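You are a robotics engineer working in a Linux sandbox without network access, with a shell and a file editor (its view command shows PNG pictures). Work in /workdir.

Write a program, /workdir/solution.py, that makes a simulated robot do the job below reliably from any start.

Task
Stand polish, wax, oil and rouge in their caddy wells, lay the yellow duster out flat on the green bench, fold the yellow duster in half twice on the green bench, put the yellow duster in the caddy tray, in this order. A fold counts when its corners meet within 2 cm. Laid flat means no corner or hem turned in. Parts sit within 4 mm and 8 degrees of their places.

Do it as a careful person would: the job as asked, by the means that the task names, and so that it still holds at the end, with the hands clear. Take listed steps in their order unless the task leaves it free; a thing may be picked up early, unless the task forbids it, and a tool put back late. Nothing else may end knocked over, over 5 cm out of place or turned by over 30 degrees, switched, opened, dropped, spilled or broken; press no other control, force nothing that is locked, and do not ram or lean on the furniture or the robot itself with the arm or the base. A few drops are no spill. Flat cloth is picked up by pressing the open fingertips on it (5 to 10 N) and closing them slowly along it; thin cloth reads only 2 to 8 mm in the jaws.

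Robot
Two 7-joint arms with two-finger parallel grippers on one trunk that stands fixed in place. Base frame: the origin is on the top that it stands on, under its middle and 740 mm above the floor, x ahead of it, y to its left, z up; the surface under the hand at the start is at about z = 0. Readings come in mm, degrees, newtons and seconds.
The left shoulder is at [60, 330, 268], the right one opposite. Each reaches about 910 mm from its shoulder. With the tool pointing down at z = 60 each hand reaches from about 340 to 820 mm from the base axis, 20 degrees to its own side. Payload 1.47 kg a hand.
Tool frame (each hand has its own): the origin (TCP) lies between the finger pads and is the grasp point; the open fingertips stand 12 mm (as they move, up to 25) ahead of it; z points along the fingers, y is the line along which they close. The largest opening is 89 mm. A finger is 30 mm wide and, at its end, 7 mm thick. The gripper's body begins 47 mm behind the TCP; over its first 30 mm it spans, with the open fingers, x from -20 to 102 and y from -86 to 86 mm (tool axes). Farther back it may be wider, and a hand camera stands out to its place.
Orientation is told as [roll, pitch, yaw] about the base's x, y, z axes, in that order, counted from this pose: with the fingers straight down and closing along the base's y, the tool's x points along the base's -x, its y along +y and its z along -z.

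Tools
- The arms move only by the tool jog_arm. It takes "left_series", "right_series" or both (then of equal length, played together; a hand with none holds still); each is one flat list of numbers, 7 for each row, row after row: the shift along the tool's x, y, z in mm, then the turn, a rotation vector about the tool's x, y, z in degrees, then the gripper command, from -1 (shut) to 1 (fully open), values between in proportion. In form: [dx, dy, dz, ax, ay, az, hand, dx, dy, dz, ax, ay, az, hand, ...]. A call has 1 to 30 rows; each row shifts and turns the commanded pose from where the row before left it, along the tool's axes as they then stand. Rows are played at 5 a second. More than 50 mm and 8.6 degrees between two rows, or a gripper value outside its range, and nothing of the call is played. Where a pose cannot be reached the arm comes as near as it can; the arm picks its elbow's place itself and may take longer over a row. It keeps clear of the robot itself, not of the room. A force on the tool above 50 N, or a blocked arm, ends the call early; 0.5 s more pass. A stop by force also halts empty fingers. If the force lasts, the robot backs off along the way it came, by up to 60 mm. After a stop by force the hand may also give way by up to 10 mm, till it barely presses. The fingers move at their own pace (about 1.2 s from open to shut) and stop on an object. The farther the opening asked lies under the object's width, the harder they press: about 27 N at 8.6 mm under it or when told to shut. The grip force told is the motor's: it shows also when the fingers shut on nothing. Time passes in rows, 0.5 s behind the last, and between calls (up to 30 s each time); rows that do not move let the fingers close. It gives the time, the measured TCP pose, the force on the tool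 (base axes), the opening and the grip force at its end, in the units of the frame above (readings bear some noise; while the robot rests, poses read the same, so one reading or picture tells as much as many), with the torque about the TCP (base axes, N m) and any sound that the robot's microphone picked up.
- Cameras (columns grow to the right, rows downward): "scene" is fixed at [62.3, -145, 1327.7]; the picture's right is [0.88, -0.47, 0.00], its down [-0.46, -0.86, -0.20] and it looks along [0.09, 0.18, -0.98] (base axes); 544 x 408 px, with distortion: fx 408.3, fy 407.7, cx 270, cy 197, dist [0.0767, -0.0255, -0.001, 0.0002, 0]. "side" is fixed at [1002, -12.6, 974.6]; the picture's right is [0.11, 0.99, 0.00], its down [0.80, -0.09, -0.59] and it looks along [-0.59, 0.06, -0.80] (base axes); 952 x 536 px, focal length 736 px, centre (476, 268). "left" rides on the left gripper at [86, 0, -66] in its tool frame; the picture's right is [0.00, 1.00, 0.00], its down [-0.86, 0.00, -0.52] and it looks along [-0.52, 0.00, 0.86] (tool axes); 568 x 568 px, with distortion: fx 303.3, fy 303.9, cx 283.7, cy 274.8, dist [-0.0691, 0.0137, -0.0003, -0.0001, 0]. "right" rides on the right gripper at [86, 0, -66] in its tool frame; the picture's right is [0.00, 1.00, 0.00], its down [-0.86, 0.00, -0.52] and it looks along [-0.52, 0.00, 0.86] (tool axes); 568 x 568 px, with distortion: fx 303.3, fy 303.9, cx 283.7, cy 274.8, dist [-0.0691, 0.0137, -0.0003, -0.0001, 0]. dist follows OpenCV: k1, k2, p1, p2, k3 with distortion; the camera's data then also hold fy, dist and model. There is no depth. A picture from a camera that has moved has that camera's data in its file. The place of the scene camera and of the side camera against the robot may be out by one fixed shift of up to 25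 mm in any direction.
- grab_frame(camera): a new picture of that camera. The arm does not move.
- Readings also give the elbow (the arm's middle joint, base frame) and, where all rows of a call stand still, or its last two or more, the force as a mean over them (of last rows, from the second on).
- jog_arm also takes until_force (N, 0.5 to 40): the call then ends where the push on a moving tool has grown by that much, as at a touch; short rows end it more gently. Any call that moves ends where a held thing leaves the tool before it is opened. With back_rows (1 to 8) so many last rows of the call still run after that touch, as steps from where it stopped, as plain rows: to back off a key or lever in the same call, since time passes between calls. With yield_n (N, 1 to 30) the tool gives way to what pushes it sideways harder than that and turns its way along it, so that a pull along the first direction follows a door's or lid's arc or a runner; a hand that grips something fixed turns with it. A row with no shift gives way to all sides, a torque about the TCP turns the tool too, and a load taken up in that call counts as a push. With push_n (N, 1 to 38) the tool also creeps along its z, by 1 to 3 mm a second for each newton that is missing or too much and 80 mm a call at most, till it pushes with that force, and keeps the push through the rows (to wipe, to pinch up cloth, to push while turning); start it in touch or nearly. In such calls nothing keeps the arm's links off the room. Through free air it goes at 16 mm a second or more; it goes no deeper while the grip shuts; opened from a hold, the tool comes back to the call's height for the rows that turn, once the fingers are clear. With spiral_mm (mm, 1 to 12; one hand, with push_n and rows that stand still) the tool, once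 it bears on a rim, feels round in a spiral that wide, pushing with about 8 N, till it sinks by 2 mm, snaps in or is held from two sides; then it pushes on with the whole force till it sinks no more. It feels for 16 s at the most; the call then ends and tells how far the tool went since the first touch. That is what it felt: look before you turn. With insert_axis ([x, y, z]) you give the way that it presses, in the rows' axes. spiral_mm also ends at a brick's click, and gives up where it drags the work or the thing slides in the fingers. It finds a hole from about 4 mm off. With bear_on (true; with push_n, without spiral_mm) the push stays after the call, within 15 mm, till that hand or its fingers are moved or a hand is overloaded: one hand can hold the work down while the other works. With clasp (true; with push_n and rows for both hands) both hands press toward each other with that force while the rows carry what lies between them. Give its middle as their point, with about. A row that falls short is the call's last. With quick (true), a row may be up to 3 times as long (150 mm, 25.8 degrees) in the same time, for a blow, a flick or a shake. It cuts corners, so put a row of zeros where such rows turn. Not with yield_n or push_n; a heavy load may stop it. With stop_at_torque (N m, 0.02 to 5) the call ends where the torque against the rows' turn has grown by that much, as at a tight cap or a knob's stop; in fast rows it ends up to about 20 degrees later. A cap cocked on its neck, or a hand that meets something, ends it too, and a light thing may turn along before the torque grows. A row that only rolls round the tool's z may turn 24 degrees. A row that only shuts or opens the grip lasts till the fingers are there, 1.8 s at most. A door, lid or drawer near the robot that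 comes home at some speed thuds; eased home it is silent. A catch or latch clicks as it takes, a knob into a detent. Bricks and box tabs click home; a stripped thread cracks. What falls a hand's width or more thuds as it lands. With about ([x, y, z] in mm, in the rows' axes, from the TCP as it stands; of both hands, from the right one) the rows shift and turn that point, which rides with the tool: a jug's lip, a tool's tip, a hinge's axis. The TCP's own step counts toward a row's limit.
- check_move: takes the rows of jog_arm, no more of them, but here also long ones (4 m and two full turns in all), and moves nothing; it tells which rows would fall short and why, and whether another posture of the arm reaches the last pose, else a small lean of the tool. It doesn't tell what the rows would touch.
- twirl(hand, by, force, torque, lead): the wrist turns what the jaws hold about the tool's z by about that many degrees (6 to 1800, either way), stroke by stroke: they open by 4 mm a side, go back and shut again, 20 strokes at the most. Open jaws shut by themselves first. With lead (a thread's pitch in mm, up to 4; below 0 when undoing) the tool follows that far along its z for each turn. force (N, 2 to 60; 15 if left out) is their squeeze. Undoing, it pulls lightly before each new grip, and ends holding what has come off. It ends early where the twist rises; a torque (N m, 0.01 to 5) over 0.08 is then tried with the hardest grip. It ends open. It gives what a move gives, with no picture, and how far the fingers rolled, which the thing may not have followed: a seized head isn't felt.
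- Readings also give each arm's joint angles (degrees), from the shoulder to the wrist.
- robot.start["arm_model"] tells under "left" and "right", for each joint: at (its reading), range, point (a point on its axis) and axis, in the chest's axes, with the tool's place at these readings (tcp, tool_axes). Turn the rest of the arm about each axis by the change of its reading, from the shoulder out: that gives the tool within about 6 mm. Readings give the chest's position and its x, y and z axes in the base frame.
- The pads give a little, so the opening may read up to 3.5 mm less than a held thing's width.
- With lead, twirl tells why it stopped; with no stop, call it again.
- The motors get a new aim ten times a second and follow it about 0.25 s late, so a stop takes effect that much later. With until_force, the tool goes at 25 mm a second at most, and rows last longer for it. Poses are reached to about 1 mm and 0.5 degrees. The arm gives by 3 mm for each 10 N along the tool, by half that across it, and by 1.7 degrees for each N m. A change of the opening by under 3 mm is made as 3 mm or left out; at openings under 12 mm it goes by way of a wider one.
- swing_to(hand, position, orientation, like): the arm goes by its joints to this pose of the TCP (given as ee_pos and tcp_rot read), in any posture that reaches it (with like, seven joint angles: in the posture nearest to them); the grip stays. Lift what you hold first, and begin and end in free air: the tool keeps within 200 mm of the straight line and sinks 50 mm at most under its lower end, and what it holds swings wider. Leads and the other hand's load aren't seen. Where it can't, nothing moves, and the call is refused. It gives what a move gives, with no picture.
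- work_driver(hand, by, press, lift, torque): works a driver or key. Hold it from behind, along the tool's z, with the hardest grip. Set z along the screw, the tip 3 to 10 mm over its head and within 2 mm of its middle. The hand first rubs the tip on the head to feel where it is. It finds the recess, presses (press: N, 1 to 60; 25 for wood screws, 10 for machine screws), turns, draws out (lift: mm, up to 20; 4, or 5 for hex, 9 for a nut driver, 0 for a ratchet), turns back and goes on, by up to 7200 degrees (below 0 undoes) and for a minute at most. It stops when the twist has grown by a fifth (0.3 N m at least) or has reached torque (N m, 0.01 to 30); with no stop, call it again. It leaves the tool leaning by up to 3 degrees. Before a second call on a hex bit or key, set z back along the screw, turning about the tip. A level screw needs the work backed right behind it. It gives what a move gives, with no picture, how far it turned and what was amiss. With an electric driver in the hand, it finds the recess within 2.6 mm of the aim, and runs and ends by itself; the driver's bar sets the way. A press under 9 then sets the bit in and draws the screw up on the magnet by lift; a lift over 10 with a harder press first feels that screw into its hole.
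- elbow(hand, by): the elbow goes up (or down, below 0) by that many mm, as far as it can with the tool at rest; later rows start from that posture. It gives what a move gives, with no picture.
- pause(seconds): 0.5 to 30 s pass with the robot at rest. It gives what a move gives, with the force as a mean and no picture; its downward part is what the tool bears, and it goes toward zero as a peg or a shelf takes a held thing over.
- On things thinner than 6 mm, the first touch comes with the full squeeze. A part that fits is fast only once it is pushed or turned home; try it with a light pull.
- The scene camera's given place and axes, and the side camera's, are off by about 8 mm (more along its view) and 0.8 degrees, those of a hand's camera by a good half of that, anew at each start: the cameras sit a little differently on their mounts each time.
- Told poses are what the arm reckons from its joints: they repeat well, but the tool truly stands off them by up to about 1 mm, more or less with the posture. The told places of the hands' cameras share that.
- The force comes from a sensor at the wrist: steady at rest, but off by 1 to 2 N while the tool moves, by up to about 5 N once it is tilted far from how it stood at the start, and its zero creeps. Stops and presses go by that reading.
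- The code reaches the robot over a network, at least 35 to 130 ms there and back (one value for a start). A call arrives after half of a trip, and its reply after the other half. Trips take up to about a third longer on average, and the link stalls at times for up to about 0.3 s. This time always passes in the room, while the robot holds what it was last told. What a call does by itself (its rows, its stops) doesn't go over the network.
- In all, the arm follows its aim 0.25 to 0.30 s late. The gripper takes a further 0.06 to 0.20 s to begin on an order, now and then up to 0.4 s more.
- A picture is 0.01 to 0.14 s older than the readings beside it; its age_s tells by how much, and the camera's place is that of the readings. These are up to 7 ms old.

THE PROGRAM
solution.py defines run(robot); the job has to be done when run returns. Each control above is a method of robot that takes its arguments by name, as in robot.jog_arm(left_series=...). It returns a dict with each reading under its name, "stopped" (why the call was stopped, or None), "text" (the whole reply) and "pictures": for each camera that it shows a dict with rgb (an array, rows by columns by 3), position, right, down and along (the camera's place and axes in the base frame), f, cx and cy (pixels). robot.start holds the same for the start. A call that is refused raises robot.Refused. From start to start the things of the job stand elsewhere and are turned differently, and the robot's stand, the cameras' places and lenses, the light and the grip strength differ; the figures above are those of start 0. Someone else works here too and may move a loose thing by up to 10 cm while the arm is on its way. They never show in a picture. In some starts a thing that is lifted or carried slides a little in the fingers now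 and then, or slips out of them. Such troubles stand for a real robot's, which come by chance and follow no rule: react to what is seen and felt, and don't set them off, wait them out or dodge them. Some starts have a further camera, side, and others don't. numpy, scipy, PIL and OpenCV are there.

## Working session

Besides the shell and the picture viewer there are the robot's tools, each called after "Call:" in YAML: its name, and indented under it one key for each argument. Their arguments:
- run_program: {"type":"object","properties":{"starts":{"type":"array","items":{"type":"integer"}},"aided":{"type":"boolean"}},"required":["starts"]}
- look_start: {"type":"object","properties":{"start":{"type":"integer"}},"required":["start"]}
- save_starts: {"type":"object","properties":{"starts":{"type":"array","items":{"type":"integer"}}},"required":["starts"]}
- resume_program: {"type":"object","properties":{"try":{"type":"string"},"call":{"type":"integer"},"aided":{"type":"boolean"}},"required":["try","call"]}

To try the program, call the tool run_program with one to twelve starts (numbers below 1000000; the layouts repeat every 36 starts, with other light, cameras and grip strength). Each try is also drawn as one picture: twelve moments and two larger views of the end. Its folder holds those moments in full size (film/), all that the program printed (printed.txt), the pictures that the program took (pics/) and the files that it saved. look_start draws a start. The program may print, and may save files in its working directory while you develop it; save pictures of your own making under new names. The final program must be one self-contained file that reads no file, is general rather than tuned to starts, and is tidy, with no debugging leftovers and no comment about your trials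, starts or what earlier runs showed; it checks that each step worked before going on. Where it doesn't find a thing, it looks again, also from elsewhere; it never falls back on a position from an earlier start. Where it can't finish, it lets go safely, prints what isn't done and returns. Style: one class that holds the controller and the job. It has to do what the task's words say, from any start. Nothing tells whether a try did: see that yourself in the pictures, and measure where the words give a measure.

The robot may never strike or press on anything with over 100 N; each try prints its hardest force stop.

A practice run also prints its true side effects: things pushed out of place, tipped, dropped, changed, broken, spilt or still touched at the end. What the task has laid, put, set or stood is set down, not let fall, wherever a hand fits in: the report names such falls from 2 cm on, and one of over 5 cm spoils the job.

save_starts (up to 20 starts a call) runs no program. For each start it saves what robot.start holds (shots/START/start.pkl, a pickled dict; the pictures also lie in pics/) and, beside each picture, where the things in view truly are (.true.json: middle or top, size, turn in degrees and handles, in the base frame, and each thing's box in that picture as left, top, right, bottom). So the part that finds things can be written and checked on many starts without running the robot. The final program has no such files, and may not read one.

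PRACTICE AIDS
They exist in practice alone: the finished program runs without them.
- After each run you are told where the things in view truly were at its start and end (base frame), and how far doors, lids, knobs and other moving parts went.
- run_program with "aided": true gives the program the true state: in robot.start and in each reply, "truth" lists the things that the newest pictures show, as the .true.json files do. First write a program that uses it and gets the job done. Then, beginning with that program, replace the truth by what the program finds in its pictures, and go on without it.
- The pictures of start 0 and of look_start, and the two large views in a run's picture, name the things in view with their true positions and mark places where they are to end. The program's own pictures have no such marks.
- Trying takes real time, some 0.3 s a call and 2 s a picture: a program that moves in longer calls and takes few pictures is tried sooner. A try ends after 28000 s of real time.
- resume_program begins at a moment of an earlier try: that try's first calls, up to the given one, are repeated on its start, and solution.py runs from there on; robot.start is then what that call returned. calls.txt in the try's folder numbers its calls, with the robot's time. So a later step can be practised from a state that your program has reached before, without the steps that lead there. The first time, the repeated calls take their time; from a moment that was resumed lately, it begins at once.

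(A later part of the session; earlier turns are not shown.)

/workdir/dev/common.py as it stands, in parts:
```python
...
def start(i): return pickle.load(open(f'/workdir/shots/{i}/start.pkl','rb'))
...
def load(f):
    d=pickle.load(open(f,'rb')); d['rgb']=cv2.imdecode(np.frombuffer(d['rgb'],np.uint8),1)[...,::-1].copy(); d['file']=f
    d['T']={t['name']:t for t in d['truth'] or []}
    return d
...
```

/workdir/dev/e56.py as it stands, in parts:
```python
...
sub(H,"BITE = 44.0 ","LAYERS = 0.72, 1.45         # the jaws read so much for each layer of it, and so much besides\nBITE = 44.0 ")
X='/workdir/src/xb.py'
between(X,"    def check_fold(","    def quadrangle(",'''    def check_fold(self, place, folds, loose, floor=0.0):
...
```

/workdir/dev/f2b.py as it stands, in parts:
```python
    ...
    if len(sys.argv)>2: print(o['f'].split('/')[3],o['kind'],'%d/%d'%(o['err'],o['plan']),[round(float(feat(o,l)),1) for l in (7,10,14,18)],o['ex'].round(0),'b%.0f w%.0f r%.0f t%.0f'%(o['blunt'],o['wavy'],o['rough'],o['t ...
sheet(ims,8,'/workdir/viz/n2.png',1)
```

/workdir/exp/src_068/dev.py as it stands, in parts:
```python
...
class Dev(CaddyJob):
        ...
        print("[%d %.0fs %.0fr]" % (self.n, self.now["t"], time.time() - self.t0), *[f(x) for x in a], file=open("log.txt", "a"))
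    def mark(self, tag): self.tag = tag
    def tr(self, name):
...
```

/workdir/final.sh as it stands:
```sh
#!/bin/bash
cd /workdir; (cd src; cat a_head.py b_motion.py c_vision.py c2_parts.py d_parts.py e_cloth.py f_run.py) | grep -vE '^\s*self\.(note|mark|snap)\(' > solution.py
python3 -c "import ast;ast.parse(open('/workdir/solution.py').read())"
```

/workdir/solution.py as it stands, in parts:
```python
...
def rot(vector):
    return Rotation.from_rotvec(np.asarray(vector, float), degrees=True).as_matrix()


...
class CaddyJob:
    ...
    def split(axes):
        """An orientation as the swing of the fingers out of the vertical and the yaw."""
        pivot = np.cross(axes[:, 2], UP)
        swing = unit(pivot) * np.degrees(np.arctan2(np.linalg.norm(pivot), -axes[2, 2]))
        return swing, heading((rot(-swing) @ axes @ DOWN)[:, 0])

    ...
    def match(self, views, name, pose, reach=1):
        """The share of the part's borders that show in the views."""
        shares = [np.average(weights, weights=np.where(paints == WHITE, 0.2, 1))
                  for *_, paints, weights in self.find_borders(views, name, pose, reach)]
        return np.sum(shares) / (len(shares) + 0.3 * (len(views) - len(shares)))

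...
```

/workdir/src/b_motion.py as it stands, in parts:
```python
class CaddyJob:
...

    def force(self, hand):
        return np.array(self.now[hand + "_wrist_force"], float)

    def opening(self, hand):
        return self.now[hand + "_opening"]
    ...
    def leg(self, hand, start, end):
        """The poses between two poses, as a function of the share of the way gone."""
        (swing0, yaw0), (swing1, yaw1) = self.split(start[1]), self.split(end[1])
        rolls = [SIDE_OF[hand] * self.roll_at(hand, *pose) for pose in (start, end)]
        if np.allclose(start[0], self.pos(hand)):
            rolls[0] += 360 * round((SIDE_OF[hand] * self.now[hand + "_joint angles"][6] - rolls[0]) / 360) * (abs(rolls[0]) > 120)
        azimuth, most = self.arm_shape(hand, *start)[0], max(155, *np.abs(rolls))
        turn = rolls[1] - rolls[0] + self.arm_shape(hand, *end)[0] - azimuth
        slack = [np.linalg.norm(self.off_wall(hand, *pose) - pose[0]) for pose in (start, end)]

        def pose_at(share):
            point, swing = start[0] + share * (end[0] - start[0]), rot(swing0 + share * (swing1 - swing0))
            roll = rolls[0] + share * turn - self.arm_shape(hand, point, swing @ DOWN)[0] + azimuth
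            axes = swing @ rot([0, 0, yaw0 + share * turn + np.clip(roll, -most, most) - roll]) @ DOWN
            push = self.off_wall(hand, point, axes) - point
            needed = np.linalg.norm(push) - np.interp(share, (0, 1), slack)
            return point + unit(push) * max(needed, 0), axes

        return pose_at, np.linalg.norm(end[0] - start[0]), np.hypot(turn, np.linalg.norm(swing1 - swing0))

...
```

```bash
cd /workdir; grep -q "^Hitch" src/dev.py || sed -i '2a Hitch = HITCH' src/dev.py; cat > dev/replay.py <<'E'
"""Replay the recorded replies of an aided run into the final solution.py (checks for runtime errors)."""
import sys, glob, pickle, re, ast, importlib.util, numpy as np, cv2
from scipy.spatial.transform import Rotation as R
spec = importlib.util.spec_from_file_location("sol", "/workdir/solution.py"); S = importlib.util.module_from_spec(spec); spec.loader.exec_module(S)
run = "/workdir/runs/" + sys.argv[1]
ev = {}
for f in glob.glob(run + "/p*.pkl"):
    n, cam, tag = re.match(r".*/p(\d+)_([a-z]+)_(.*)\.pkl", f).groups(); ev[int(n)] = ("grab_frame", cam, tag, f)
for l in open(run + "/moves.txt"):
    m = re.match(r"(\d+) (\S+) (\S+) (.*?) (\(\[.*\]\)) (\(\[.*\]\))$", l.strip())
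    a, b = re.findall(r"\(\[[^()]*\]\)", l)[-2:]
    ev[int(m[1])] = (m[3], float(m[2]), None if m[4] == "None" else m[4], ast.literal_eval(a), ast.literal_eval(b))
class Done(BaseException): pass
class Robot:
    class Refused(Exception): pass
    def __init__(s):
        s.start = pickle.load(open("/workdir/shots/%d/start.pkl" % (int(sys.argv[1].split("start")[1]) % 36), "rb")); s.now = dict(s.start); s.n = 0; s.skip = 0
    def nxt(s, name, cam=None):
        while True:
            s.n += 1
            if s.n > max(ev): raise Done
            e = ev.get(s.n)
            if e is None: continue
            if e[0] == "grab_frame" and (e[1] == "side" or e[2] in ("under", "clamped", "slid", "hung") or e[2] == "laid" and name != "grab_frame"): continue
            if e[0] != name:
                print("MISMATCH at", s.n, "program", name, "record", e[:3]); raise Done
            return e
    def grab_frame(s, camera):
        e = s.nxt("grab_frame"); d = pickle.load(open(e[3], "rb")); d["rgb"] = cv2.imdecode(np.frombuffer(d["rgb"], np.uint8), 1)[..., ::-1]
        s.now.update(d["now"]); return dict(s.now, pictures={camera: d})
    def take(s, name):
        e = s.nxt(name); s.now.update(t=e[1], stopped=e[2])
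        for h, v in zip(S.HANDS, e[3:]):
            s.now.update({h + "_ee_pos": v[0], h + "_joint angles": v[1], h + "_elbow": v[2], h + "_opening": v[3], h + "_wrist_force": v[4]})
        return dict(s.now)
    def jog_arm(s, **kw):
        for h in S.HANDS:
            if h + "_series" in kw:
                rows = np.reshape(kw[h + "_series"], (-1, 7)); assert len(rows) <= 30 and np.isfinite(rows).all()
                a = R.from_euler("xyz", s.now[h + "_tcp_rot"], degrees=True).as_matrix() @ S.DOWN
                for r in rows: a = a @ S.rot(r[3:6])
                s.now[h + "_tcp_rot"] = R.from_matrix(a @ S.DOWN).as_euler("xyz", degrees=True).tolist()
        return s.take("jog_arm")
    def elbow(s, **kw): return s.take("elbow")
    def swing_to(s, **kw): return s.take("swing_to")
r = Robot()
try: S.run(r)
except Done: print("replay ended at", r.n)
E
(timeout 280 python3 dev/replay.py 068_start111 > /tmp/r111.txt 2>&1 &) ; timeout 280 python3 dev/replay.py 068_start113 2>&1 | tail -20; sleep 5; tail -20 /tmp/r111.txt; python3 - <<'E'
import ast,builtins,re
src=open('/workdir/solution.py').read(); t=ast.parse(src)
top={n.id for x in t.body if isinstance(x,ast.Assign) for tg in x.targets for n in ast.walk(tg) if isinstance(n,ast.Name)}|{x.name for x in t.body if isinstance(x,(ast.FunctionDef,ast.ClassDef))}|{'re','cv2','np','cKDTree','Rotation'}
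cls=[x for x in t.body if isinstance(x,ast.ClassDef)]; print([c.name for c in cls])
for f in [x for x in t.body if isinstance(x,ast.FunctionDef)]+[x for x in cls[0].body if isinstance(x,ast.FunctionDef)]:
    st={n.id for n in ast.walk(f) if isinstance(n,ast.Name) and isinstance(n.ctx,ast.Store)}|{a.arg for a in ast.walk(f) if isinstance(a,ast.arg)}|{n.name for n in ast.walk(f) if isinstance(n,(ast.FunctionDef,ast.ExceptHandler)) and n is not f and n.name}
    ld={n.id for n in ast.walk(f) if isinstance(n,ast.Name) and isinstance(n.ctx,ast.Load)}
    u=ld-st-top-set(dir(builtins)); un=st-ld-{'_','self'}
    if u or un: print(f.name,'undefined',u,'unused',un)
meth={x.name for x in cls[0].body if isinstance(x,ast.FunctionDef)}
attrs={n.attr for n in ast.walk(t) if isinstance(n,ast.Attribute) and isinstance(n.value,ast.Name) and n.value.id=='self' and isinstance(n.ctx,ast.Store)}
used={n.attr for n in ast.walk(t) if isinstance(n,ast.Attribute) and isinstance(n.value,ast.Name) and n.value.id=='self' and isinstance(n.ctx,ast.Load)}
print('missing',used-meth-attrs,'unused',(meth|attrs)-used, [n for n in top if len(re.findall(r'\b'+n+r'\b',src))<2])
E
```

```text
  232 s: the right hand fell short
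MISMATCH at 106 program jog_arm record ('elbow', 233.3, None)
replay ended at 106
  317 s: the right hand fell short
MISMATCH at 140 program jog_arm record ('elbow', 318.3, None)
replay ended at 140
['CaddyJob']
leg undefined set() unused {'yaw1'}
missing set() unused {'__init__', 'work', 'force'} []
```

```bash
cd /workdir; ls runs/068_start111/pics | head -6; python3 - <<'E'
P='/workdir/src/'
def sub(f,a,b,n=1):
    s=open(P+f).read(); assert s.count(a)==n,(f,a,s.count(a)); open(P+f,'w').write(s.replace(a,b))
sub('b_motion.py','''    def force(self, hand):
        return np.array(self.now[hand + "_wrist_force"], float)

''','')
sub('dev.py','''    def mark(self, tag)''','''    def force(self, hand): return np.array(self.now[hand + "_wrist_force"], float)
    def mark(self, tag)''')
sub('b_motion.py','(swing0, yaw0), (swing1, yaw1) = self.split(start[1]), self.split(end[1])','(swing0, yaw0), (swing1, _) = self.split(start[1]), self.split(end[1])')
s=open('/workdir/dev/replay.py').read().replace("r = Robot()\n","""r = Robot()
seed = int(cv2.imread(glob.glob(run + "/pics/000*left*.png")[0]).sum()); rng = np.random.default_rng(seed); np.random.default_rng = lambda *a: rng
""")
open('/workdir/dev/replay.py','w').write(s)
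E
./final.sh; (timeout 280 python3 dev/replay.py 068_start111 > /tmp/r111.txt 2>&1 &) ; timeout 280 python3 dev/replay.py 068_start113 2>&1 | tail -20; sleep 5; tail -20 /tmp/r111.txt
```

```text
000_left.json
000_left.png
000_right.json
000_right.png
000_scene.json
000_scene.png
  319 s: the duster lies flat
  348 s: the duster is folded once
  367 s: stopped in row 2 (left hand): the held thing left the tool; the commanded pose is now the measured one
  404 s: the duster is folded twice
  469 s: the duster is in the tray
MISMATCH at 215 program jog_arm record ('grab_frame', 'scene', 'bench')
replay ended at 215
MISMATCH at 165 program grab_frame record ('elbow', 377.5, None)
replay ended at 165
```

Call:
run_program:
  starts: [191,192,193,194,195,196,197,198,199,200,201,202]
  aided: false

```text
start 191: the program ran to its end; ended at 690 s after 313 calls; force stops 0; side effects: none; picture: runs/069_start191/film.png
truly, at the start (base frame, mm): small oil bottle middle [512.0, 170.0, 53.0], turned 90.0 degrees; brass polish bottle middle [450.0, 175.0, 57.0], turned 58.0 degrees; wax tin middle [289.0, 186.0, 34.0], turned 74.0 degrees; red rouge bar middle [337.0, 64.0, 12.0], turned -177.0 degrees; yellow duster middle [321.0, -68.0, 22.0], its own corners [[356.0, -29.0, 1.0], [443.0, -89.0, 2.0], [274.0, -27.0, 47.0], [204.0, -7.0, 1.0]], 23% lying open; green bench top [200.0, 195.0, 0.0], turned -90.0 degrees; caddy tray top [429.0, 351.0, 14.0], turned 90.0 degrees; oak polishing caddy middle [400.0, 351.0, 25.0], turned 90.0 degrees; polishing board middle [400.0, 295.0, 5.0], turned 90.0 degrees
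truly, at the end (base frame, mm): small oil bottle middle [287.0, 386.0, 58.0], turned -165.0 degrees; brass polish bottle middle [292.0, 271.0, 62.0], turned 162.0 degrees; wax tin middle [289.0, 332.0, 39.0], turned 12.0 degrees; red rouge bar middle [284.0, 439.0, 49.0], turned -87.0 degrees; yellow duster middle [431.0, 361.0, 21.0], its own corners [[508.0, 286.0, 15.0], [505.0, 285.0, 16.0], [506.0, 280.0, 19.0], [502.0, 285.0, 21.0]], 25% lying open; green bench top [200.0, 195.0, 0.0], turned -90.0 degrees; caddy tray top [426.0, 363.0, 14.0], turned 93.0 degrees; oak polishing caddy middle [397.0, 361.0, 25.0], turned 93.0 degrees; polishing board middle [400.0, 295.0, 5.0], turned 90.0 degrees
   31 s: stopped in row 5 (left hand): the held thing left the tool; the commanded pose is now the measured one
   60 s: stopped in row 6 (left hand): the held thing left the tool; the commanded pose is now the measured one
  133 s: stopped in row 8 (left hand): the held thing left the tool; the commanded pose is now the measured one
  453 s: stopped in row 2 (left hand): the held thing left the tool; the commanded pose is now the measured one
  472 s: stopped in row 3 (left hand): the held thing left the tool; the commanded pose is now the measured one
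  532 s: the duster lies flat
  560 s: the duster is folded once
  577 s: stopped in row 2 (left hand): the held thing left the tool; the commanded pose is now the measured one
  612 s: the duster is folded twice
  672 s: the duster is in the tray
The job is done.

start 192: the program ran to its end; ended at 1006 s after 414 calls; force stops 0; side effects: none; picture: runs/069_start192/film.png
truly, at the start (base frame, mm): small oil bottle middle [512.0, 170.0, 53.0], turned 90.0 degrees; brass polish bottle middle [299.0, 186.0, 57.0], turned -139.0 degrees; wax tin middle [377.0, 106.0, 31.0], turned -169.0 degrees; red rouge bar middle [483.0, 124.0, 44.0], turned -130.0 degrees; yellow duster middle [376.0, -21.0, 23.0], its own corners [[385.0, 35.0, 1.0], [482.0, 7.0, 1.0], [331.0, -12.0, 53.0], [269.0, 8.0, 1.0]], 21% lying open; green bench top [200.0, 195.0, 0.0], turned -90.0 degrees; caddy tray top [429.0, 351.0, 14.0], turned 90.0 degrees; oak polishing caddy middle [400.0, 351.0, 25.0], turned 90.0 degrees; polishing board middle [400.0, 295.0, 5.0], turned 90.0 degrees
truly, at the end (base frame, mm): small oil bottle middle [286.0, 373.0, 58.0], turned 142.0 degrees; brass polish bottle middle [284.0, 259.0, 62.0], turned -15.0 degrees; wax tin middle [285.0, 321.0, 39.0], turned -39.0 degrees; red rouge bar middle [286.0, 428.0, 49.0], turned -90.0 degrees; yellow duster middle [431.0, 346.0, 20.0], its own corners [[491.0, 258.0, 22.0], [492.0, 263.0, 23.0], [497.0, 260.0, 15.0], [495.0, 264.0, 21.0]], 26% lying open; green bench top [200.0, 195.0, 0.0], turned -90.0 degrees; caddy tray top [423.0, 344.0, 14.0], turned 90.0 degrees; oak polishing caddy middle [394.0, 344.0, 25.0], turned 90.0 degrees; polishing board middle [400.0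, 295.0, 5.0], turned 90.0 degrees
  572 s: the duster lies flat
  590 s: stopped in row 1 (left hand): the held thing left the tool; the commanded pose is now the measured one; the duster is spread anew
  648 s: the duster lies flat
  681 s: the duster's corners do not meet; the duster is spread anew
  828 s: the duster lies flat
  863 s: the duster is folded once
  884 s: stopped in row 2 (left hand): the held thing left the tool; the commanded pose is now the measured one
  921 s: the duster is folded twice
  987 s: the duster is in the tray
The job is done.

start 193: the program ran to its end; ended at 428 s after 202 calls; force stops 0; side effects: duster on the floor; picture: runs/069_start193/film.png
truly, at the start (base frame, mm): small oil bottle middle [512.0, 170.0, 53.0], turned 90.0 degrees; brass polish bottle middle [366.0, 156.0, 57.0], turned -159.0 degrees; wax tin middle [533.0, 103.0, 30.0], turned -108.0 degrees; red rouge bar middle [438.0, 134.0, 44.0], turned -45.0 degrees; yellow duster middle [378.0, -71.0, 21.0], its own corners [[414.0, -21.0, 2.0], [493.0, -63.0, 1.0], [342.0, -51.0, 44.0], [289.0, -4.0, 1.0]], 22% lying open; green bench top [200.0, 195.0, 0.0], turned -90.0 degrees; caddy tray top [429.0, 351.0, 14.0], turned 90.0 degrees; polishing board middle [400.0, 295.0, 5.0], turned 90.0 degrees; oak polishing caddy middle [400.0, 351.0, 25.0], turned 90.0 degrees
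truly, at the end (base frame, mm): small oil bottle middle [292.0, 378.0, 58.0], turned -150.0 degrees; brass polish bottle middle [291.0, 264.0, 62.0], turned -39.0 degrees; wax tin middle [292.0, 326.0, 39.0], turned 14.0 degrees; red rouge bar middle [290.0, 432.0, 49.0], turned 90.0 degrees; yellow duster middle [560.0, -204.0, -729.0], its own corners [[450.0, -317.0, -739.0], [516.0, -22.0, -739.0], [665.0, -121.0, -739.0], [585.0, -383.0, -739.0]], 43% lying open; green bench top [200.0, 195.0, 0.0], turned -90.0 degrees; caddy tray top [429.0, 350.0, 14.0], turned 90.0 degrees; oak polishing caddy middle [400.0, 349.0, 25.0], turned 90.0 degrees; polishing board middle [400.0, 295.0, 5.0], turned 90.0 degrees
  358 s: the duster is nowhere to be seen
  368 s: the duster is nowhere to be seen
  381 s: the duster is nowhere to be seen
  394 s: the duster is nowhere to be seen
  406 s: the duster is nowhere to be seen
Not done: the duster is not folded in the tray: the duster would not lie flat

start 194: the program ran to its end; ended at 1299 s after 571 calls; force stops 0; side effects: none; picture: runs/069_start194/film.png
truly, at the start (base frame, mm): small oil bottle middle [512.0, 120.0, 53.0], turned 90.0 degrees; brass polish bottle middle [358.0, 101.0, 57.0], turned -39.0 degrees; wax tin middle [450.0, 146.0, 34.0], turned -169.0 degrees; red rouge bar middle [497.0, 13.0, 12.0], turned 159.0 degrees; yellow duster middle [313.0, -73.0, 21.0], its own corners [[345.0, -22.0, 1.0], [430.0, -95.0, 1.0], [306.0, -44.0, 44.0], [211.0, 33.0, 6.0]], 23% lying open; green bench top [200.0, 145.0, 0.0], turned -90.0 degrees; caddy tray top [429.0, 301.0, 14.0], turned 90.0 degrees; oak polishing caddy middle [400.0, 301.0, 25.0], turned 90.0 degrees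; polishing board middle [400.0, 245.0, 5.0], turned 90.0 degrees
truly, at the end (base frame, mm): small oil bottle middle [292.0, 331.0, 58.0], turned -159.0 degrees; brass polish bottle middle [291.0, 215.0, 62.0], turned 90.0 degrees; wax tin middle [292.0, 278.0, 39.0], turned 80.0 degrees; red rouge bar middle [292.0, 385.0, 49.0], turned -90.0 degrees; yellow duster middle [434.0, 302.0, 18.0], its own corners [[502.0, 215.0, 19.0], [501.0, 223.0, 29.0], [508.0, 218.0, 16.0], [507.0, 221.0, 18.0]], 26% lying open; green bench top [200.0, 145.0, 0.0], turned -90.0 degrees; caddy tray top [429.0, 301.0, 14.0], turned 90.0 degrees; oak polishing caddy middle [400.0, 301.0, 25.0], turned 90.0 degrees; polishing board middle [400.0, 245.0, 5.0], turned 90.0 degrees
   66 s: the hand met something on its way to the wax
  102 s: stopped in row 11 (left hand): the held thing left the tool; the commanded pose is now the measured one
  178 s: stopped in row 6 (left hand): the held thing left the tool; the commanded pose is now the measured one
  598 s: the duster lies flat
  630 s: the duster is folded once
  648 s: stopped in row 2 (right hand): the held thing left the tool; the commanded pose is now the measured one
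  685 s: the duster's corners do not meet; the duster is spread anew
  809 s: the duster lies flat
  837 s: the folded duster is rumpled; the duster is spread anew
  978 s: the duster lies flat
 1012 s: the folded duster is rumpled; the duster is spread anew
 1134 s: the duster lies flat
 1163 s: the duster is folded once
 1181 s: stopped in row 2 (left hand): the held thing left the tool; the commanded pose is now the measured one
 1215 s: the duster is folded twice
 1241 s: stopped in row 2 (left hand): the held thing left the tool; the commanded pose is now the measured one
 1280 s: the duster is in the tray
The job is done.

start 195: the program ran to its end; ended at 655 s after 265 calls; force stops 0; side effects: none; picture: runs/069_start195/film.png
truly, at the start (base frame, mm): small oil bottle middle [512.0, 170.0, 53.0], turned 90.0 degrees; brass polish bottle middle [285.0, 143.0, 57.0], turned 84.0 degrees; wax tin middle [384.0, 145.0, 34.0], turned 14.0 degrees; red rouge bar middle [447.0, 135.0, 44.0], turned 71.0 degrees; yellow duster middle [334.0, -107.0, 22.0], its own corners [[373.0, -59.0, 1.0], [444.0, -151.0, 4.0], [326.0, -74.0, 48.0], [310.0, -32.0, 1.0]], 21% lying open; green bench top [200.0, 195.0, 0.0], turned -90.0 degrees; caddy tray top [429.0, 351.0, 14.0], turned 90.0 degrees; polishing board middle [400.0, 295.0, 5.0], turned 90.0 degrees; oak polishing caddy middle [400.0, 351.0, 25.0], turned 90.0 degrees
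truly, at the end (base frame, mm): small oil bottle middle [293.0, 380.0, 58.0], turned -160.0 degrees; brass polish bottle middle [290.0, 266.0, 62.0], turned -153.0 degrees; wax tin middle [291.0, 327.0, 39.0], turned 100.0 degrees; red rouge bar middle [294.0, 434.0, 49.0], turned 89.0 degrees; yellow duster middle [432.0, 347.0, 20.0], its own corners [[511.0, 266.0, 15.0], [508.0, 269.0, 17.0], [502.0, 263.0, 19.0], [503.0, 268.0, 22.0]], 25% lying open; green bench top [200.0, 195.0, 0.0], turned -90.0 degrees; caddy tray top [431.0, 348.0, 14.0], turned 89.0 degrees; oak polishing caddy middle [402.0, 348.0, 25.0], turned 89.0 degrees; polishing board middle [400.0, 295.0, 5.0], turned 90.0 degrees
  310 s: stopped in row 1 (left hand): the held thing left the tool; the commanded pose is now the measured one
  339 s: stopped in row 1 (left hand): the held thing left the tool; the commanded pose is now the measured one
  476 s: the duster lies flat
  512 s: the duster is folded once
  532 s: stopped in row 2 (left hand): the held thing left the tool; the commanded pose is now the measured one
  570 s: the duster is folded twice
  635 s: the duster is in the tray
The job is done.

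start 196: the program ran to its end; ended at 1568 s after 654 calls; force stops 0; side effects: none; picture: runs/069_start196/film.png
truly, at the start (base frame, mm): small oil bottle middle [512.0, 170.0, 53.0], turned 90.0 degrees; brass polish bottle middle [262.0, 147.0, 57.0], turned 59.0 degrees; wax tin middle [377.0, 197.0, 34.0], turned -95.0 degrees; red rouge bar middle [487.0, 70.0, 12.0], turned -166.0 degrees; yellow duster middle [396.0, -53.0, 20.0], its own corners [[435.0, -5.0, 1.0], [504.0, -101.0, 1.0], [390.0, -11.0, 38.0], [333.0, 52.0, 1.0]], 23% lying open; green bench top [200.0, 195.0, 0.0], turned -90.0 degrees; caddy tray top [429.0, 351.0, 14.0], turned 90.0 degrees; oak polishing caddy middle [400.0, 351.0, 25.0], turned 90.0 degrees; polishing board middle [400.0, 295.0, 5.0], turned 90.0 degrees
truly, at the end (base frame, mm): small oil bottle middle [290.0, 380.0, 58.0], turned -139.0 degrees; brass polish bottle middle [291.0, 266.0, 62.0], turned -179.0 degrees; wax tin middle [291.0, 328.0, 39.0], turned 81.0 degrees; red rouge bar middle [291.0, 435.0, 49.0], turned -90.0 degrees; yellow duster middle [436.0, 352.0, 20.0], its own corners [[497.0, 264.0, 22.0], [497.0, 272.0, 27.0], [505.0, 268.0, 15.0], [505.0, 274.0, 17.0]], 26% lying open; green bench top [200.0, 195.0, 0.0], turned -90.0 degrees; caddy tray top [429.0, 351.0, 14.0], turned 90.0 degrees; oak polishing caddy middle [400.0, 351.0, 25.0], turned 90.0 degrees; polishing board middle [400.0, 295.0, 5.0], turned 90.0 degrees
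  575 s: the left hand has no proper hold of the duster
  637 s: the duster lies flat
  670 s: the duster's corners do not meet; the duster is spread anew
  921 s: the duster lies flat
  955 s: the duster's corners do not meet; the duster is spread anew
 1399 s: the duster lies flat
 1433 s: the duster is folded once
 1452 s: stopped in row 2 (left hand): the held thing left the tool; the commanded pose is now the measured one
 1489 s: the duster is folded twice
 1549 s: the duster is in the tray
The job is done.

start 197: the program ran to its end; ended at 1116 s after 472 calls; force stops 0; side effects: none; picture: runs/069_start197/film.png
truly, at the start (base frame, mm): small oil bottle middle [512.0, 170.0, 53.0], turned 90.0 degrees; brass polish bottle middle [288.0, 170.0, 57.0], turned 90.0 degrees; wax tin middle [373.0, 146.0, 34.0], turned 99.0 degrees; red rouge bar middle [466.0, 167.0, 44.0], turned -31.0 degrees; yellow duster middle [314.0, -42.0, 24.0], its own corners [[358.0, 11.0, 1.0], [430.0, -70.0, 1.0], [290.0, -11.0, 53.0], [244.0, 32.0, 7.0]], 21% lying open; green bench top [200.0, 195.0, 0.0], turned -90.0 degrees; caddy tray top [429.0, 351.0, 14.0], turned 90.0 degrees; oak polishing caddy middle [400.0, 351.0, 25.0], turned 90.0 degrees; polishing board middle [400.0, 295.0, 5.0], turned 90.0 degrees
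truly, at the end (base frame, mm): small oil bottle middle [291.0, 380.0, 58.0], turned 169.0 degrees; brass polish bottle middle [291.0, 266.0, 62.0], turned -146.0 degrees; wax tin middle [291.0, 329.0, 39.0], turned -150.0 degrees; red rouge bar middle [290.0, 435.0, 49.0], turned 90.0 degrees; yellow duster middle [430.0, 356.0, 18.0], its own corners [[498.0, 269.0, 27.0], [497.0, 278.0, 26.0], [506.0, 272.0, 15.0], [504.0, 280.0, 25.0]], 26% lying open; green bench top [200.0, 195.0, 0.0], turned -90.0 degrees; caddy tray top [429.0, 351.0, 14.0], turned 90.0 degrees; oak polishing caddy middle [400.0, 351.0, 25.0], turned 90.0 degrees; polishing board middle [400.0, 295.0, 5.0], turned 90.0 degrees
  586 s: the duster lies flat
  613 s: the duster is folded once
  632 s: stopped in row 2 (left hand): the held thing left the tool; the commanded pose is now the measured one
  668 s: the duster is folded twice
  734 s: the duster's corners do not meet; the duster is spread anew
  943 s: the duster lies flat
  978 s: the duster is folded once
  997 s: stopped in row 2 (right hand): the held thing left the tool; the commanded pose is now the measured one
 1033 s: the duster is folded twice
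 1096 s: the duster is in the tray
The job is done.

start 198: the program ran to its end; ended at 2783 s after 1187 calls; force stops 1, the hardest at 50 N; side effects: none; picture: runs/069_start198/film.png
truly, at the start (base frame, mm): small oil bottle middle [512.0, 170.0, 53.0], turned 90.0 degrees; brass polish bottle middle [271.0, 161.0, 57.0], turned 117.0 degrees; wax tin middle [370.0, 170.0, 34.0], turned 90.0 degrees; red rouge bar middle [469.0, 142.0, 44.0], turned 96.0 degrees; yellow duster middle [319.0, -44.0, 22.0], its own corners [[350.0, 6.0, 1.0], [432.0, -67.0, 6.0], [307.0, -22.0, 59.0], [234.0, 52.0, 6.0]], 22% lying open; green bench top [200.0, 195.0, 0.0], turned -90.0 degrees; caddy tray top [429.0, 351.0, 14.0], turned 90.0 degrees; oak polishing caddy middle [400.0, 351.0, 25.0], turned 90.0 degrees; polishing board middle [400.0, 295.0, 5.0], turned 90.0 degrees
truly, at the end (base frame, mm): small oil bottle middle [287.0, 371.0, 58.0], turned -110.0 degrees; brass polish bottle middle [290.0, 258.0, 62.0], turned -116.0 degrees; wax tin middle [288.0, 321.0, 39.0], turned -98.0 degrees; red rouge bar middle [285.0, 427.0, 49.0], turned -88.0 degrees; yellow duster middle [429.0, 345.0, 21.0], its own corners [[509.0, 269.0, 17.0], [506.0, 270.0, 21.0], [502.0, 264.0, 21.0], [495.0, 272.0, 33.0]], 25% lying open; green bench top [200.0, 195.0, 0.0], turned -90.0 degrees; caddy tray top [426.0, 347.0, 14.0], turned 92.0 degrees; oak polishing caddy middle [397.0, 346.0, 25.0], turned 92.0 degrees; polishing board middle [400.0, 295.0, 5.0], turned 90.0 degrees
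  120 s: stopped in row 15 (left hand): the held thing left the tool; the commanded pose is now the measured one
  710 s: the duster lies flat
  744 s: the duster is folded once
  761 s: stopped in row 2 (left hand): the held thing left the tool; the commanded pose is now the measured one
  798 s: the duster is folded twice
  862 s: the folded duster is rumpled; the duster is spread anew
  924 s: stopped in row 1 (right hand): the held thing left the tool; the commanded pose is now the measured one
 1102 s: stopped in row 9 (right hand): the force on the tool passed its limit at 50 N (the readings are from after the stop); the commanded pose is now the measured one
 1160 s: the duster lies flat
 1194 s: the duster is folded once
 1211 s: stopped in row 2 (left hand): the held thing left the tool; the commanded pose is now the measured one
 1216 s: the duster's layers have slid on each other; the duster is spread anew
 1274 s: the duster lies flat
 1309 s: the duster is folded once
 1328 s: stopped in row 2 (left hand): the held thing left the tool; the commanded pose is now the measured one
 1366 s: the duster is folded twice
 1432 s: the folded duster is rumpled; the duster is spread anew
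 1799 s: the duster lies flat
 1832 s: the duster is folded once
 1849 s: stopped in row 2 (right hand): the held thing left the tool; the commanded pose is now the measured one
 1884 s: the duster is folded twice
 1944 s: the folded duster is rumpled; the duster is spread anew
 2191 s: stopped in row 1 (right hand): the held thing left the tool; the commanded pose is now the measured one
 2217 s: stopped in row 1 (right hand): the held thing left the tool; the commanded pose is now the measured one
 2386 s: the duster lies flat
 2416 s: the duster is folded once
 2435 s: stopped in row 2 (left hand): the held thing left the tool; the commanded pose is now the measured one
 2440 s: the duster's layers have slid on each other; the duster is spread anew
 2604 s: the duster lies flat
 2638 s: the duster is folded once
 2657 s: stopped in row 2 (right hand): the held thing left the tool; the commanded pose is now the measured one
 2694 s: the duster is folded twice
 2762 s: the duster is in the tray
Not done: the duster is in the tray, but its corners may not meet

start 199: the program ran to its end; ended at 990 s after 415 calls; force stops 0; side effects: none; picture: runs/069_start199/film.png
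truly, at the start (base frame, mm): small oil bottle middle [512.0, 170.0, 53.0], turned 90.0 degrees; brass polish bottle middle [336.0, 57.0, 19.0], turned 178.0 degrees; wax tin middle [358.0, 195.0, 34.0], turned -66.0 degrees; red rouge bar middle [518.0, 129.0, 44.0], turned 90.0 degrees; yellow duster middle [366.0, -34.0, 18.0], its own corners [[427.0, 28.0, 1.0], [492.0, -71.0, 4.0], [306.0, 7.0, 36.0], [278.0, 57.0, 1.0]], 22% lying open; green bench top [200.0, 195.0, 0.0], turned -90.0 degrees; caddy tray top [429.0, 351.0, 14.0], turned 90.0 degrees; oak polishing caddy middle [400.0, 351.0, 25.0], turned 90.0 degrees; polishing board middle [400.0, 295.0, 5.0], turned 90.0 degrees
truly, at the end (base frame, mm): small oil bottle middle [288.0, 380.0, 58.0], turned -96.0 degrees; brass polish bottle middle [289.0, 266.0, 62.0], turned -175.0 degrees; wax tin middle [288.0, 329.0, 39.0], turned -145.0 degrees; red rouge bar middle [286.0, 436.0, 49.0], turned -89.0 degrees; yellow duster middle [423.0, 363.0, 18.0], its own corners [[486.0, 272.0, 23.0], [494.0, 279.0, 17.0], [495.0, 275.0, 15.0], [487.0, 280.0, 23.0]], 26% lying open; green bench top [200.0, 195.0, 0.0], turned -90.0 degrees; caddy tray top [426.0, 353.0, 14.0], turned 91.0 degrees; oak polishing caddy middle [397.0, 353.0, 25.0], turned 91.0 degrees; polishing board middle [400.0, 295.0, 5.0], turned 90.0 degrees
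   43 s: the duster lay against the polish
  162 s: stopped in row 27 (left hand): the held thing left the tool; the commanded pose is now the measured one
  433 s: stopped in row 1 (right hand): the held thing left the tool; the commanded pose is now the measured one
  765 s: stopped in row 1 (right hand): the held thing left the tool; the commanded pose is now the measured one
  823 s: the duster lies flat
  855 s: the duster is folded once
  873 s: stopped in row 2 (left hand): the held thing left the tool; the commanded pose is now the measured one
  909 s: the duster is folded twice
  972 s: the duster is in the tray
The job is done.

start 200: the program ran to its end; ended at 2048 s after 854 calls; force stops 0; side effects: none; picture: runs/069_start200/film.png
truly, at the start (base frame, mm): small oil bottle middle [512.0, 170.0, 53.0], turned 90.0 degrees; brass polish bottle middle [258.0, 132.0, 57.0], turned -79.0 degrees; wax tin middle [353.0, 151.0, 34.0], turned 81.0 degrees; red rouge bar middle [482.0, 57.0, 18.0], turned 0.0 degrees; yellow duster middle [360.0, -9.0, 19.0], its own corners [[412.0, 32.0, 1.0], [472.0, -62.0, 1.0], [356.0, 36.0, 45.0], [333.0, 64.0, 6.0]], 23% lying open; green bench top [200.0, 195.0, 0.0], turned -90.0 degrees; caddy tray top [429.0, 351.0, 14.0], turned 90.0 degrees; oak polishing caddy middle [400.0, 351.0, 25.0], turned 90.0 degrees; polishing board middle [400.0, 295.0, 5.0], turned 90.0 degrees
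truly, at the end (base frame, mm): small oil bottle middle [292.0, 380.0, 58.0], turned -147.0 degrees; brass polish bottle middle [291.0, 266.0, 62.0], turned 51.0 degrees; wax tin middle [291.0, 328.0, 39.0], turned -130.0 degrees; red rouge bar middle [291.0, 435.0, 49.0], turned 90.0 degrees; yellow duster middle [434.0, 352.0, 19.0], its own corners [[494.0, 263.0, 32.0], [507.0, 273.0, 15.0], [506.0, 267.0, 20.0], [496.0, 267.0, 32.0]], 26% lying open; green bench top [200.0, 195.0, 0.0], turned -90.0 degrees; caddy tray top [429.0, 351.0, 14.0], turned 90.0 degrees; oak polishing caddy middle [400.0, 351.0, 25.0], turned 90.0 degrees; polishing board middle [400.0, 295.0, 5.0], turned 90.0 degrees
  408 s: stopped in row 1 (right hand): the held thing left the tool; the commanded pose is now the measured one
  700 s: the duster lies flat
  729 s: the duster's corners do not meet; the duster is spread anew
  916 s: stopped in row 1 (right hand): the held thing left the tool; the commanded pose is now the measured one
  981 s: the duster lies flat
 1011 s: the duster's corners do not meet; the duster is spread anew
 1102 s: the left hand has no proper hold of the duster
 1494 s: the duster lies flat
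 1522 s: the duster is folded once
 1539 s: stopped in row 2 (left hand): the held thing left the tool; the commanded pose is now the measured one
 1545 s: the duster's layers have slid on each other; the duster is spread anew
 1571 s: stopped in row 1 (left hand): the held thing left the tool; the commanded pose is now the measured one
 1890 s: the duster lies flat
 1918 s: the duster is folded once
 1934 s: stopped in row 2 (left hand): the held thing left the tool; the commanded pose is now the measured one
 1970 s: the duster is folded twice
 2030 s: the duster is in the tray
Not done: the duster is in the tray, but its corners may not meet

start 201: the program ran to its end; ended at 630 s after 260 calls; force stops 0; side effects: none; picture: runs/069_start201/film.png
truly, at the start (base frame, mm): small oil bottle middle [512.0, 170.0, 53.0], turned 90.0 degrees; brass polish bottle middle [258.0, 174.0, 57.0], turned -136.0 degrees; wax tin middle [354.0, 173.0, 34.0], turned 117.0 degrees; red rouge bar middle [500.0, 122.0, 44.0], turned 157.0 degrees; yellow duster middle [329.0, -67.0, 19.0], its own corners [[367.0, 0.0, 1.0], [452.0, -85.0, 3.0], [303.0, -29.0, 43.0], [262.0, 15.0, 1.0]], 22% lying open; green bench top [200.0, 195.0, 0.0], turned -90.0 degrees; caddy tray top [429.0, 351.0, 14.0], turned 90.0 degrees; oak polishing caddy middle [400.0, 351.0, 25.0], turned 90.0 degrees; polishing board middle [400.0, 295.0, 5.0], turned 90.0 degrees
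truly, at the end (base frame, mm): small oil bottle middle [290.0, 378.0, 58.0], turned -79.0 degrees; brass polish bottle middle [290.0, 264.0, 62.0], turned 5.0 degrees; wax tin middle [290.0, 326.0, 39.0], turned -98.0 degrees; red rouge bar middle [289.0, 434.0, 49.0], turned -90.0 degrees; yellow duster middle [435.0, 357.0, 22.0], its own corners [[495.0, 267.0, 18.0], [495.0, 273.0, 20.0], [494.0, 266.0, 15.0], [496.0, 270.0, 17.0]], 25% lying open; green bench top [200.0, 195.0, 0.0], turned -90.0 degrees; caddy tray top [428.0, 350.0, 14.0], turned 90.0 degrees; oak polishing caddy middle [399.0, 350.0, 25.0], turned 90.0 degrees; polishing board middle [400.0, 295.0, 5.0], turned 90.0 degrees
  453 s: the duster lies flat
  491 s: the duster is folded once
  512 s: stopped in row 2 (left hand): the held thing left the tool; the commanded pose is now the measured one
  549 s: the duster is folded twice
  611 s: the duster is in the tray
The job is done.

start 202: the program ran to its end; ended at 2291 s after 984 calls; force stops 0; side effects: none; picture: runs/069_start202/film.png
truly, at the start (base frame, mm): small oil bottle middle [512.0, 120.0, 53.0], turned 90.0 degrees; brass polish bottle middle [269.0, 93.0, 57.0], turned -72.0 degrees; wax tin middle [341.0, 138.0, 34.0], turned -32.0 degrees; red rouge bar middle [413.0, 143.0, 44.0], turned -114.0 degrees; yellow duster middle [302.0, -84.0, 17.0], its own corners [[338.0, -30.0, 1.0], [414.0, -111.0, 10.0], [273.0, -46.0, 33.0], [214.0, 10.0, 1.0]], 22% lying open; green bench top [200.0, 145.0, 0.0], turned -90.0 degrees; caddy tray top [429.0, 301.0, 14.0], turned 90.0 degrees; polishing board middle [400.0, 245.0, 5.0], turned 90.0 degrees; oak polishing caddy middle [400.0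, 301.0, 25.0], turned 90.0 degrees
truly, at the end (base frame, mm): small oil bottle middle [290.0, 331.0, 58.0], turned -149.0 degrees; brass polish bottle middle [290.0, 216.0, 62.0], turned 75.0 degrees; wax tin middle [289.0, 280.0, 39.0], turned 103.0 degrees; red rouge bar middle [290.0, 387.0, 49.0], turned 90.0 degrees; yellow duster middle [428.0, 302.0, 20.0], its own corners [[494.0, 217.0, 19.0], [496.0, 235.0, 35.0], [507.0, 219.0, 18.0], [504.0, 221.0, 21.0]], 26% lying open; green bench top [200.0, 145.0, 0.0], turned -90.0 degrees; caddy tray top [427.0, 302.0, 14.0], turned 90.0 degrees; oak polishing caddy middle [398.0, 302.0, 25.0], turned 90.0 degrees; polishing board middle [400.0, 245.0, 5.0], turned 90.0 degrees
  391 s: the left hand has no proper hold of the duster
  502 s: stopped in row 1 (right hand): the held thing left the tool; the commanded pose is now the measured one
  862 s: the duster lies flat
  889 s: the duster's corners do not meet; the duster is spread anew
 1028 s: the duster lies flat
 1056 s: the duster is folded once
 1073 s: stopped in row 2 (left hand): the held thing left the tool; the commanded pose is now the measured one
 1108 s: the duster is folded twice
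 1174 s: the folded duster is rumpled; the duster is spread anew
 1425 s: the duster lies flat
 1458 s: the duster's corners do not meet; the duster is spread anew
 1478 s: stopped in row 5 (left hand): the held thing left the tool; the commanded pose is now the measured one
 1584 s: stopped in row 1 (right hand): the held thing left the tool; the commanded pose is now the measured one
 1900 s: stopped in row 1 (right hand): the held thing left the tool; the commanded pose is now the measured one
 1995 s: stopped in row 1 (left hand): the held thing left the tool; the commanded pose is now the measured one
 2105 s: the duster lies flat
 2139 s: the duster is folded once
 2157 s: stopped in row 2 (right hand): the held thing left the tool; the commanded pose is now the measured one
 2208 s: the duster is folded twice
 2272 s: the duster is in the tray
Not done: the duster is in the tray, but its corners may not meet
```

```bash
cd /workdir; cp solution.py exp/solution_069.py; mkdir -p exp/src_069; cp src/*.py exp/src_069/; ls runs/069_start193/pics | grep png | tr '\n' ' '; echo; sed -n 95,165p runs/069_start193/calls.txt | cut -c1-200; ls -l --time-style=full-iso runs/069_start*/printed.txt | awk '{print $7,$9}'
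```

```text
000_left.png 000_right.png 000_scene.png 000_side.png 004_left.png 008_left.png 011_left.png 014_left.png 018_left.png 026_left.png 035_left.png 037_left.png 040_left.png 044_left.png 052_left.png 061_left.png 063_left.png 066_left.png 070_left.png 078_left.png 085_left.png 088_left.png 090_left.png 094_left.png 101_left.png 109_left.png 111_left.png 113_left.png 116_scene.png 118_left.png 120_left.png 135_left.png 150_left.png 165_left.png 178_scene.png 183_left.png 186_left.png 188_left.png 193_left.png 195_left.png 197_left.png 201_left.png 203_left.png 207_left.png 212_left.png 214_left.png 217_left.png 221_left.png 225_left.png 227_left.png 233_left.png 235_left.png 237_left.png 
95 207.1 s grab_frame
96 210.1 s jog_arm
97 213.0 s jog_arm
98 215.0 s jog_arm
99 217.2 s jog_arm
100 218.4 s jog_arm
101 226.8 s jog_arm
102 228.1 s jog_arm
103 231.4 s jog_arm
104 239.0 s jog_arm
105 240.0 s jog_arm
106 243.4 s jog_arm
107 243.5 s grab_frame
108 247.1 s jog_arm
109 248.3 s jog_arm
110 250.1 s jog_arm
111 251.3 s jog_arm
112 259.9 s jog_arm
113 261.2 s jog_arm
114 263.8 s jog_arm
115 268.0 s jog_arm
116 273.8 s jog_arm
117 275.2 s jog_arm
118 278.2 s jog_arm
119 281.5 s jog_arm
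120 281.5 s grab_frame
121 284.3 s jog_arm
122 285.5 s jog_arm
123 287.3 s jog_arm
124 288.7 s jog_arm
125 297.3 s jog_arm
126 298.6 s jog_arm
127 301.8 s jog_arm
128 303.4 s jog_arm
129 309.2 s jog_arm
130 310.6 s jog_arm
131 313.6 s jog_arm
132 316.8 s jog_arm
133 316.9 s grab_frame
134 320.2 s jog_arm
135 321.1 s elbow
136 322.1 s elbow
137 323.3 s jog_arm
138 325.1 s jog_arm
139 326.4 s jog_arm
140 330.2 s jog_arm
141 331.0 s jog_arm
142 333.6 s jog_arm
143 335.0 s jog_arm
144 341.2 s jog_arm
145 341.2 s grab_frame
146 342.8 s jog_arm
147 345.8 s jog_arm
148 349.2 s jog_arm
149 350.5 s elbow
150 350.6 s grab_frame
151 352.9 s jog_arm
152 354.0 s elbow
153 354.1 s grab_frame
154 357.5 s jog_arm
155 357.6 s grab_frame
156 360.1 s jog_arm
157 360.9 s jog_arm
158 362.9 s jog_arm
159 363.0 s grab_frame
160 365.3 s jog_arm
161 365.4 s grab_frame
162 368.1 s jog_arm
163 368.1 s grab_frame
164 371.2 s jog_arm
165 372.0 s jog_arm
13:50:15.131516519 runs/069_start191/printed.txt
14:13:21.225129707 runs/069_start192/printed.txt
13:38:59.244291704 runs/069_start193/printed.txt
14:29:45.562471429 runs/069_start194/printed.txt
13:50:51.291518044 runs/069_start195/printed.txt
14:41:46.429633573 runs/069_start196/printed.txt
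14:23:21.231001924 runs/069_start197/printed.txt
15:39:37.747793319 runs/069_start198/printed.txt
14:11:18.605266262 runs/069_start199/printed.txt
15:13:25.023818963 runs/069_start200/printed.txt
13:50:18.243516650 runs/069_start201/printed.txt
15:22:14.296559028 runs/069_start202/printed.txt
```

```bash
cd /workdir; python3 - <<'E'
import cv2,numpy as np
P='runs/069_start193/pics/'
ims=[]
for n in ['135_left','150_left','165_left','178_scene','183_left']:
    im=cv2.imread(P+n+'.png')
    if 'scene' in n: im=cv2.resize(im,None,fx=1.39,fy=1.39)
    im=cv2.copyMakeBorder(im,0,568-im.shape[0],0,0,0) if im.shape[0]<568 else im[:568]
    cv2.putText(im,n,(5,20),0,0.7,(0,0,255),2); ims.append(im)
a=np.hstack(ims[:3]); b=np.hstack(ims[3:]); b=cv2.copyMakeBorder(b,0,0,0,a.shape[1]-b.shape[1],0)
cv2.imwrite('viz/n2.png',np.vstack([a,b]))
import importlib.util,json
spec = importlib.util.spec_from_file_location("sol", "/workdir/solution.py"); S = importlib.util.module_from_spec(spec); spec.loader.exec_module(S)
print(open(P+'178_scene.json').read()[:600])
E
ls runs/069_start193/film; grep -h "stretched" runs/06[48]_start*/log.txt | grep "over True" | awk '{print $5,$NF}' | sort -n | awk '{printf "%s/%s ",$1,$2}'
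```

```text
{"position": [104.8, -50.1, 1319.8], "right": [0.9123, -0.4096, 0.0], "down": [-0.4024, -0.8962, -0.187], "along": [0.0766, 0.1706, -0.9824], "f": 340.0, "cx": 270.0, "cy": 197.0, "fy": 339.5, "dist": [0.0767, -0.0255, -0.001, 0.0002, 0], "model": "radial", "age_s": 0.02}
00_0s.png
01_24s.png
02_48s.png
03_78s.png
04_110s.png
05_131s.png
06_170s.png
07_203s.png
08_239s.png
09_309s.png
10_360s.png
11_428s.png
187.8/22.0 191.1/22.0 193.1/10.0 193.8/22.0 196.2/22.0 205.1/22.0 210.5/16.5 211.4/22.0 212.9/-67.0 213.6/22.0 221.8/22.0 222.5/-11.0 224.2/22.0 229.8/22.0 230.3/22.0 231.9/22.0 232.3/22.0 235.9/2.0 237.6/22.0 239.1/19.0 240.0/16.0 240.0/22.0 240.1/-68.0 240.6/22.0 240.9/20.0 241.4/-68.0 241.4/22.0 241.6/-68.0 242.4/22.0 242.4/22.0 242.5/22.0 242.6/22.0 243.1/22.0 243.6/22.0 244.2/22.0 244.4/22.0 244.8/-45.0 244.8/22.0 244.8/22.0 245.2/6.5 245.4/22.0 245.5/2.0 245.6/-68.0 245.7/17.0 245.7/22.0 246.2/-68.0 246.3/22.0 246.7/22.0 246.7/22.0 246.7/22.0 247.6/-68.0 248.3/22.0 248.8/22.0 248.9/-68.0 249.0/22.0 249.5/22.0 249.8/-61.0 250.6/22.0 256.1/-25.0 257.6/19.0 261.0/-68.0 267.9/7.0 281.0/13.5 282.6/19.5 283.5/22.0 285.8/22.0 
```

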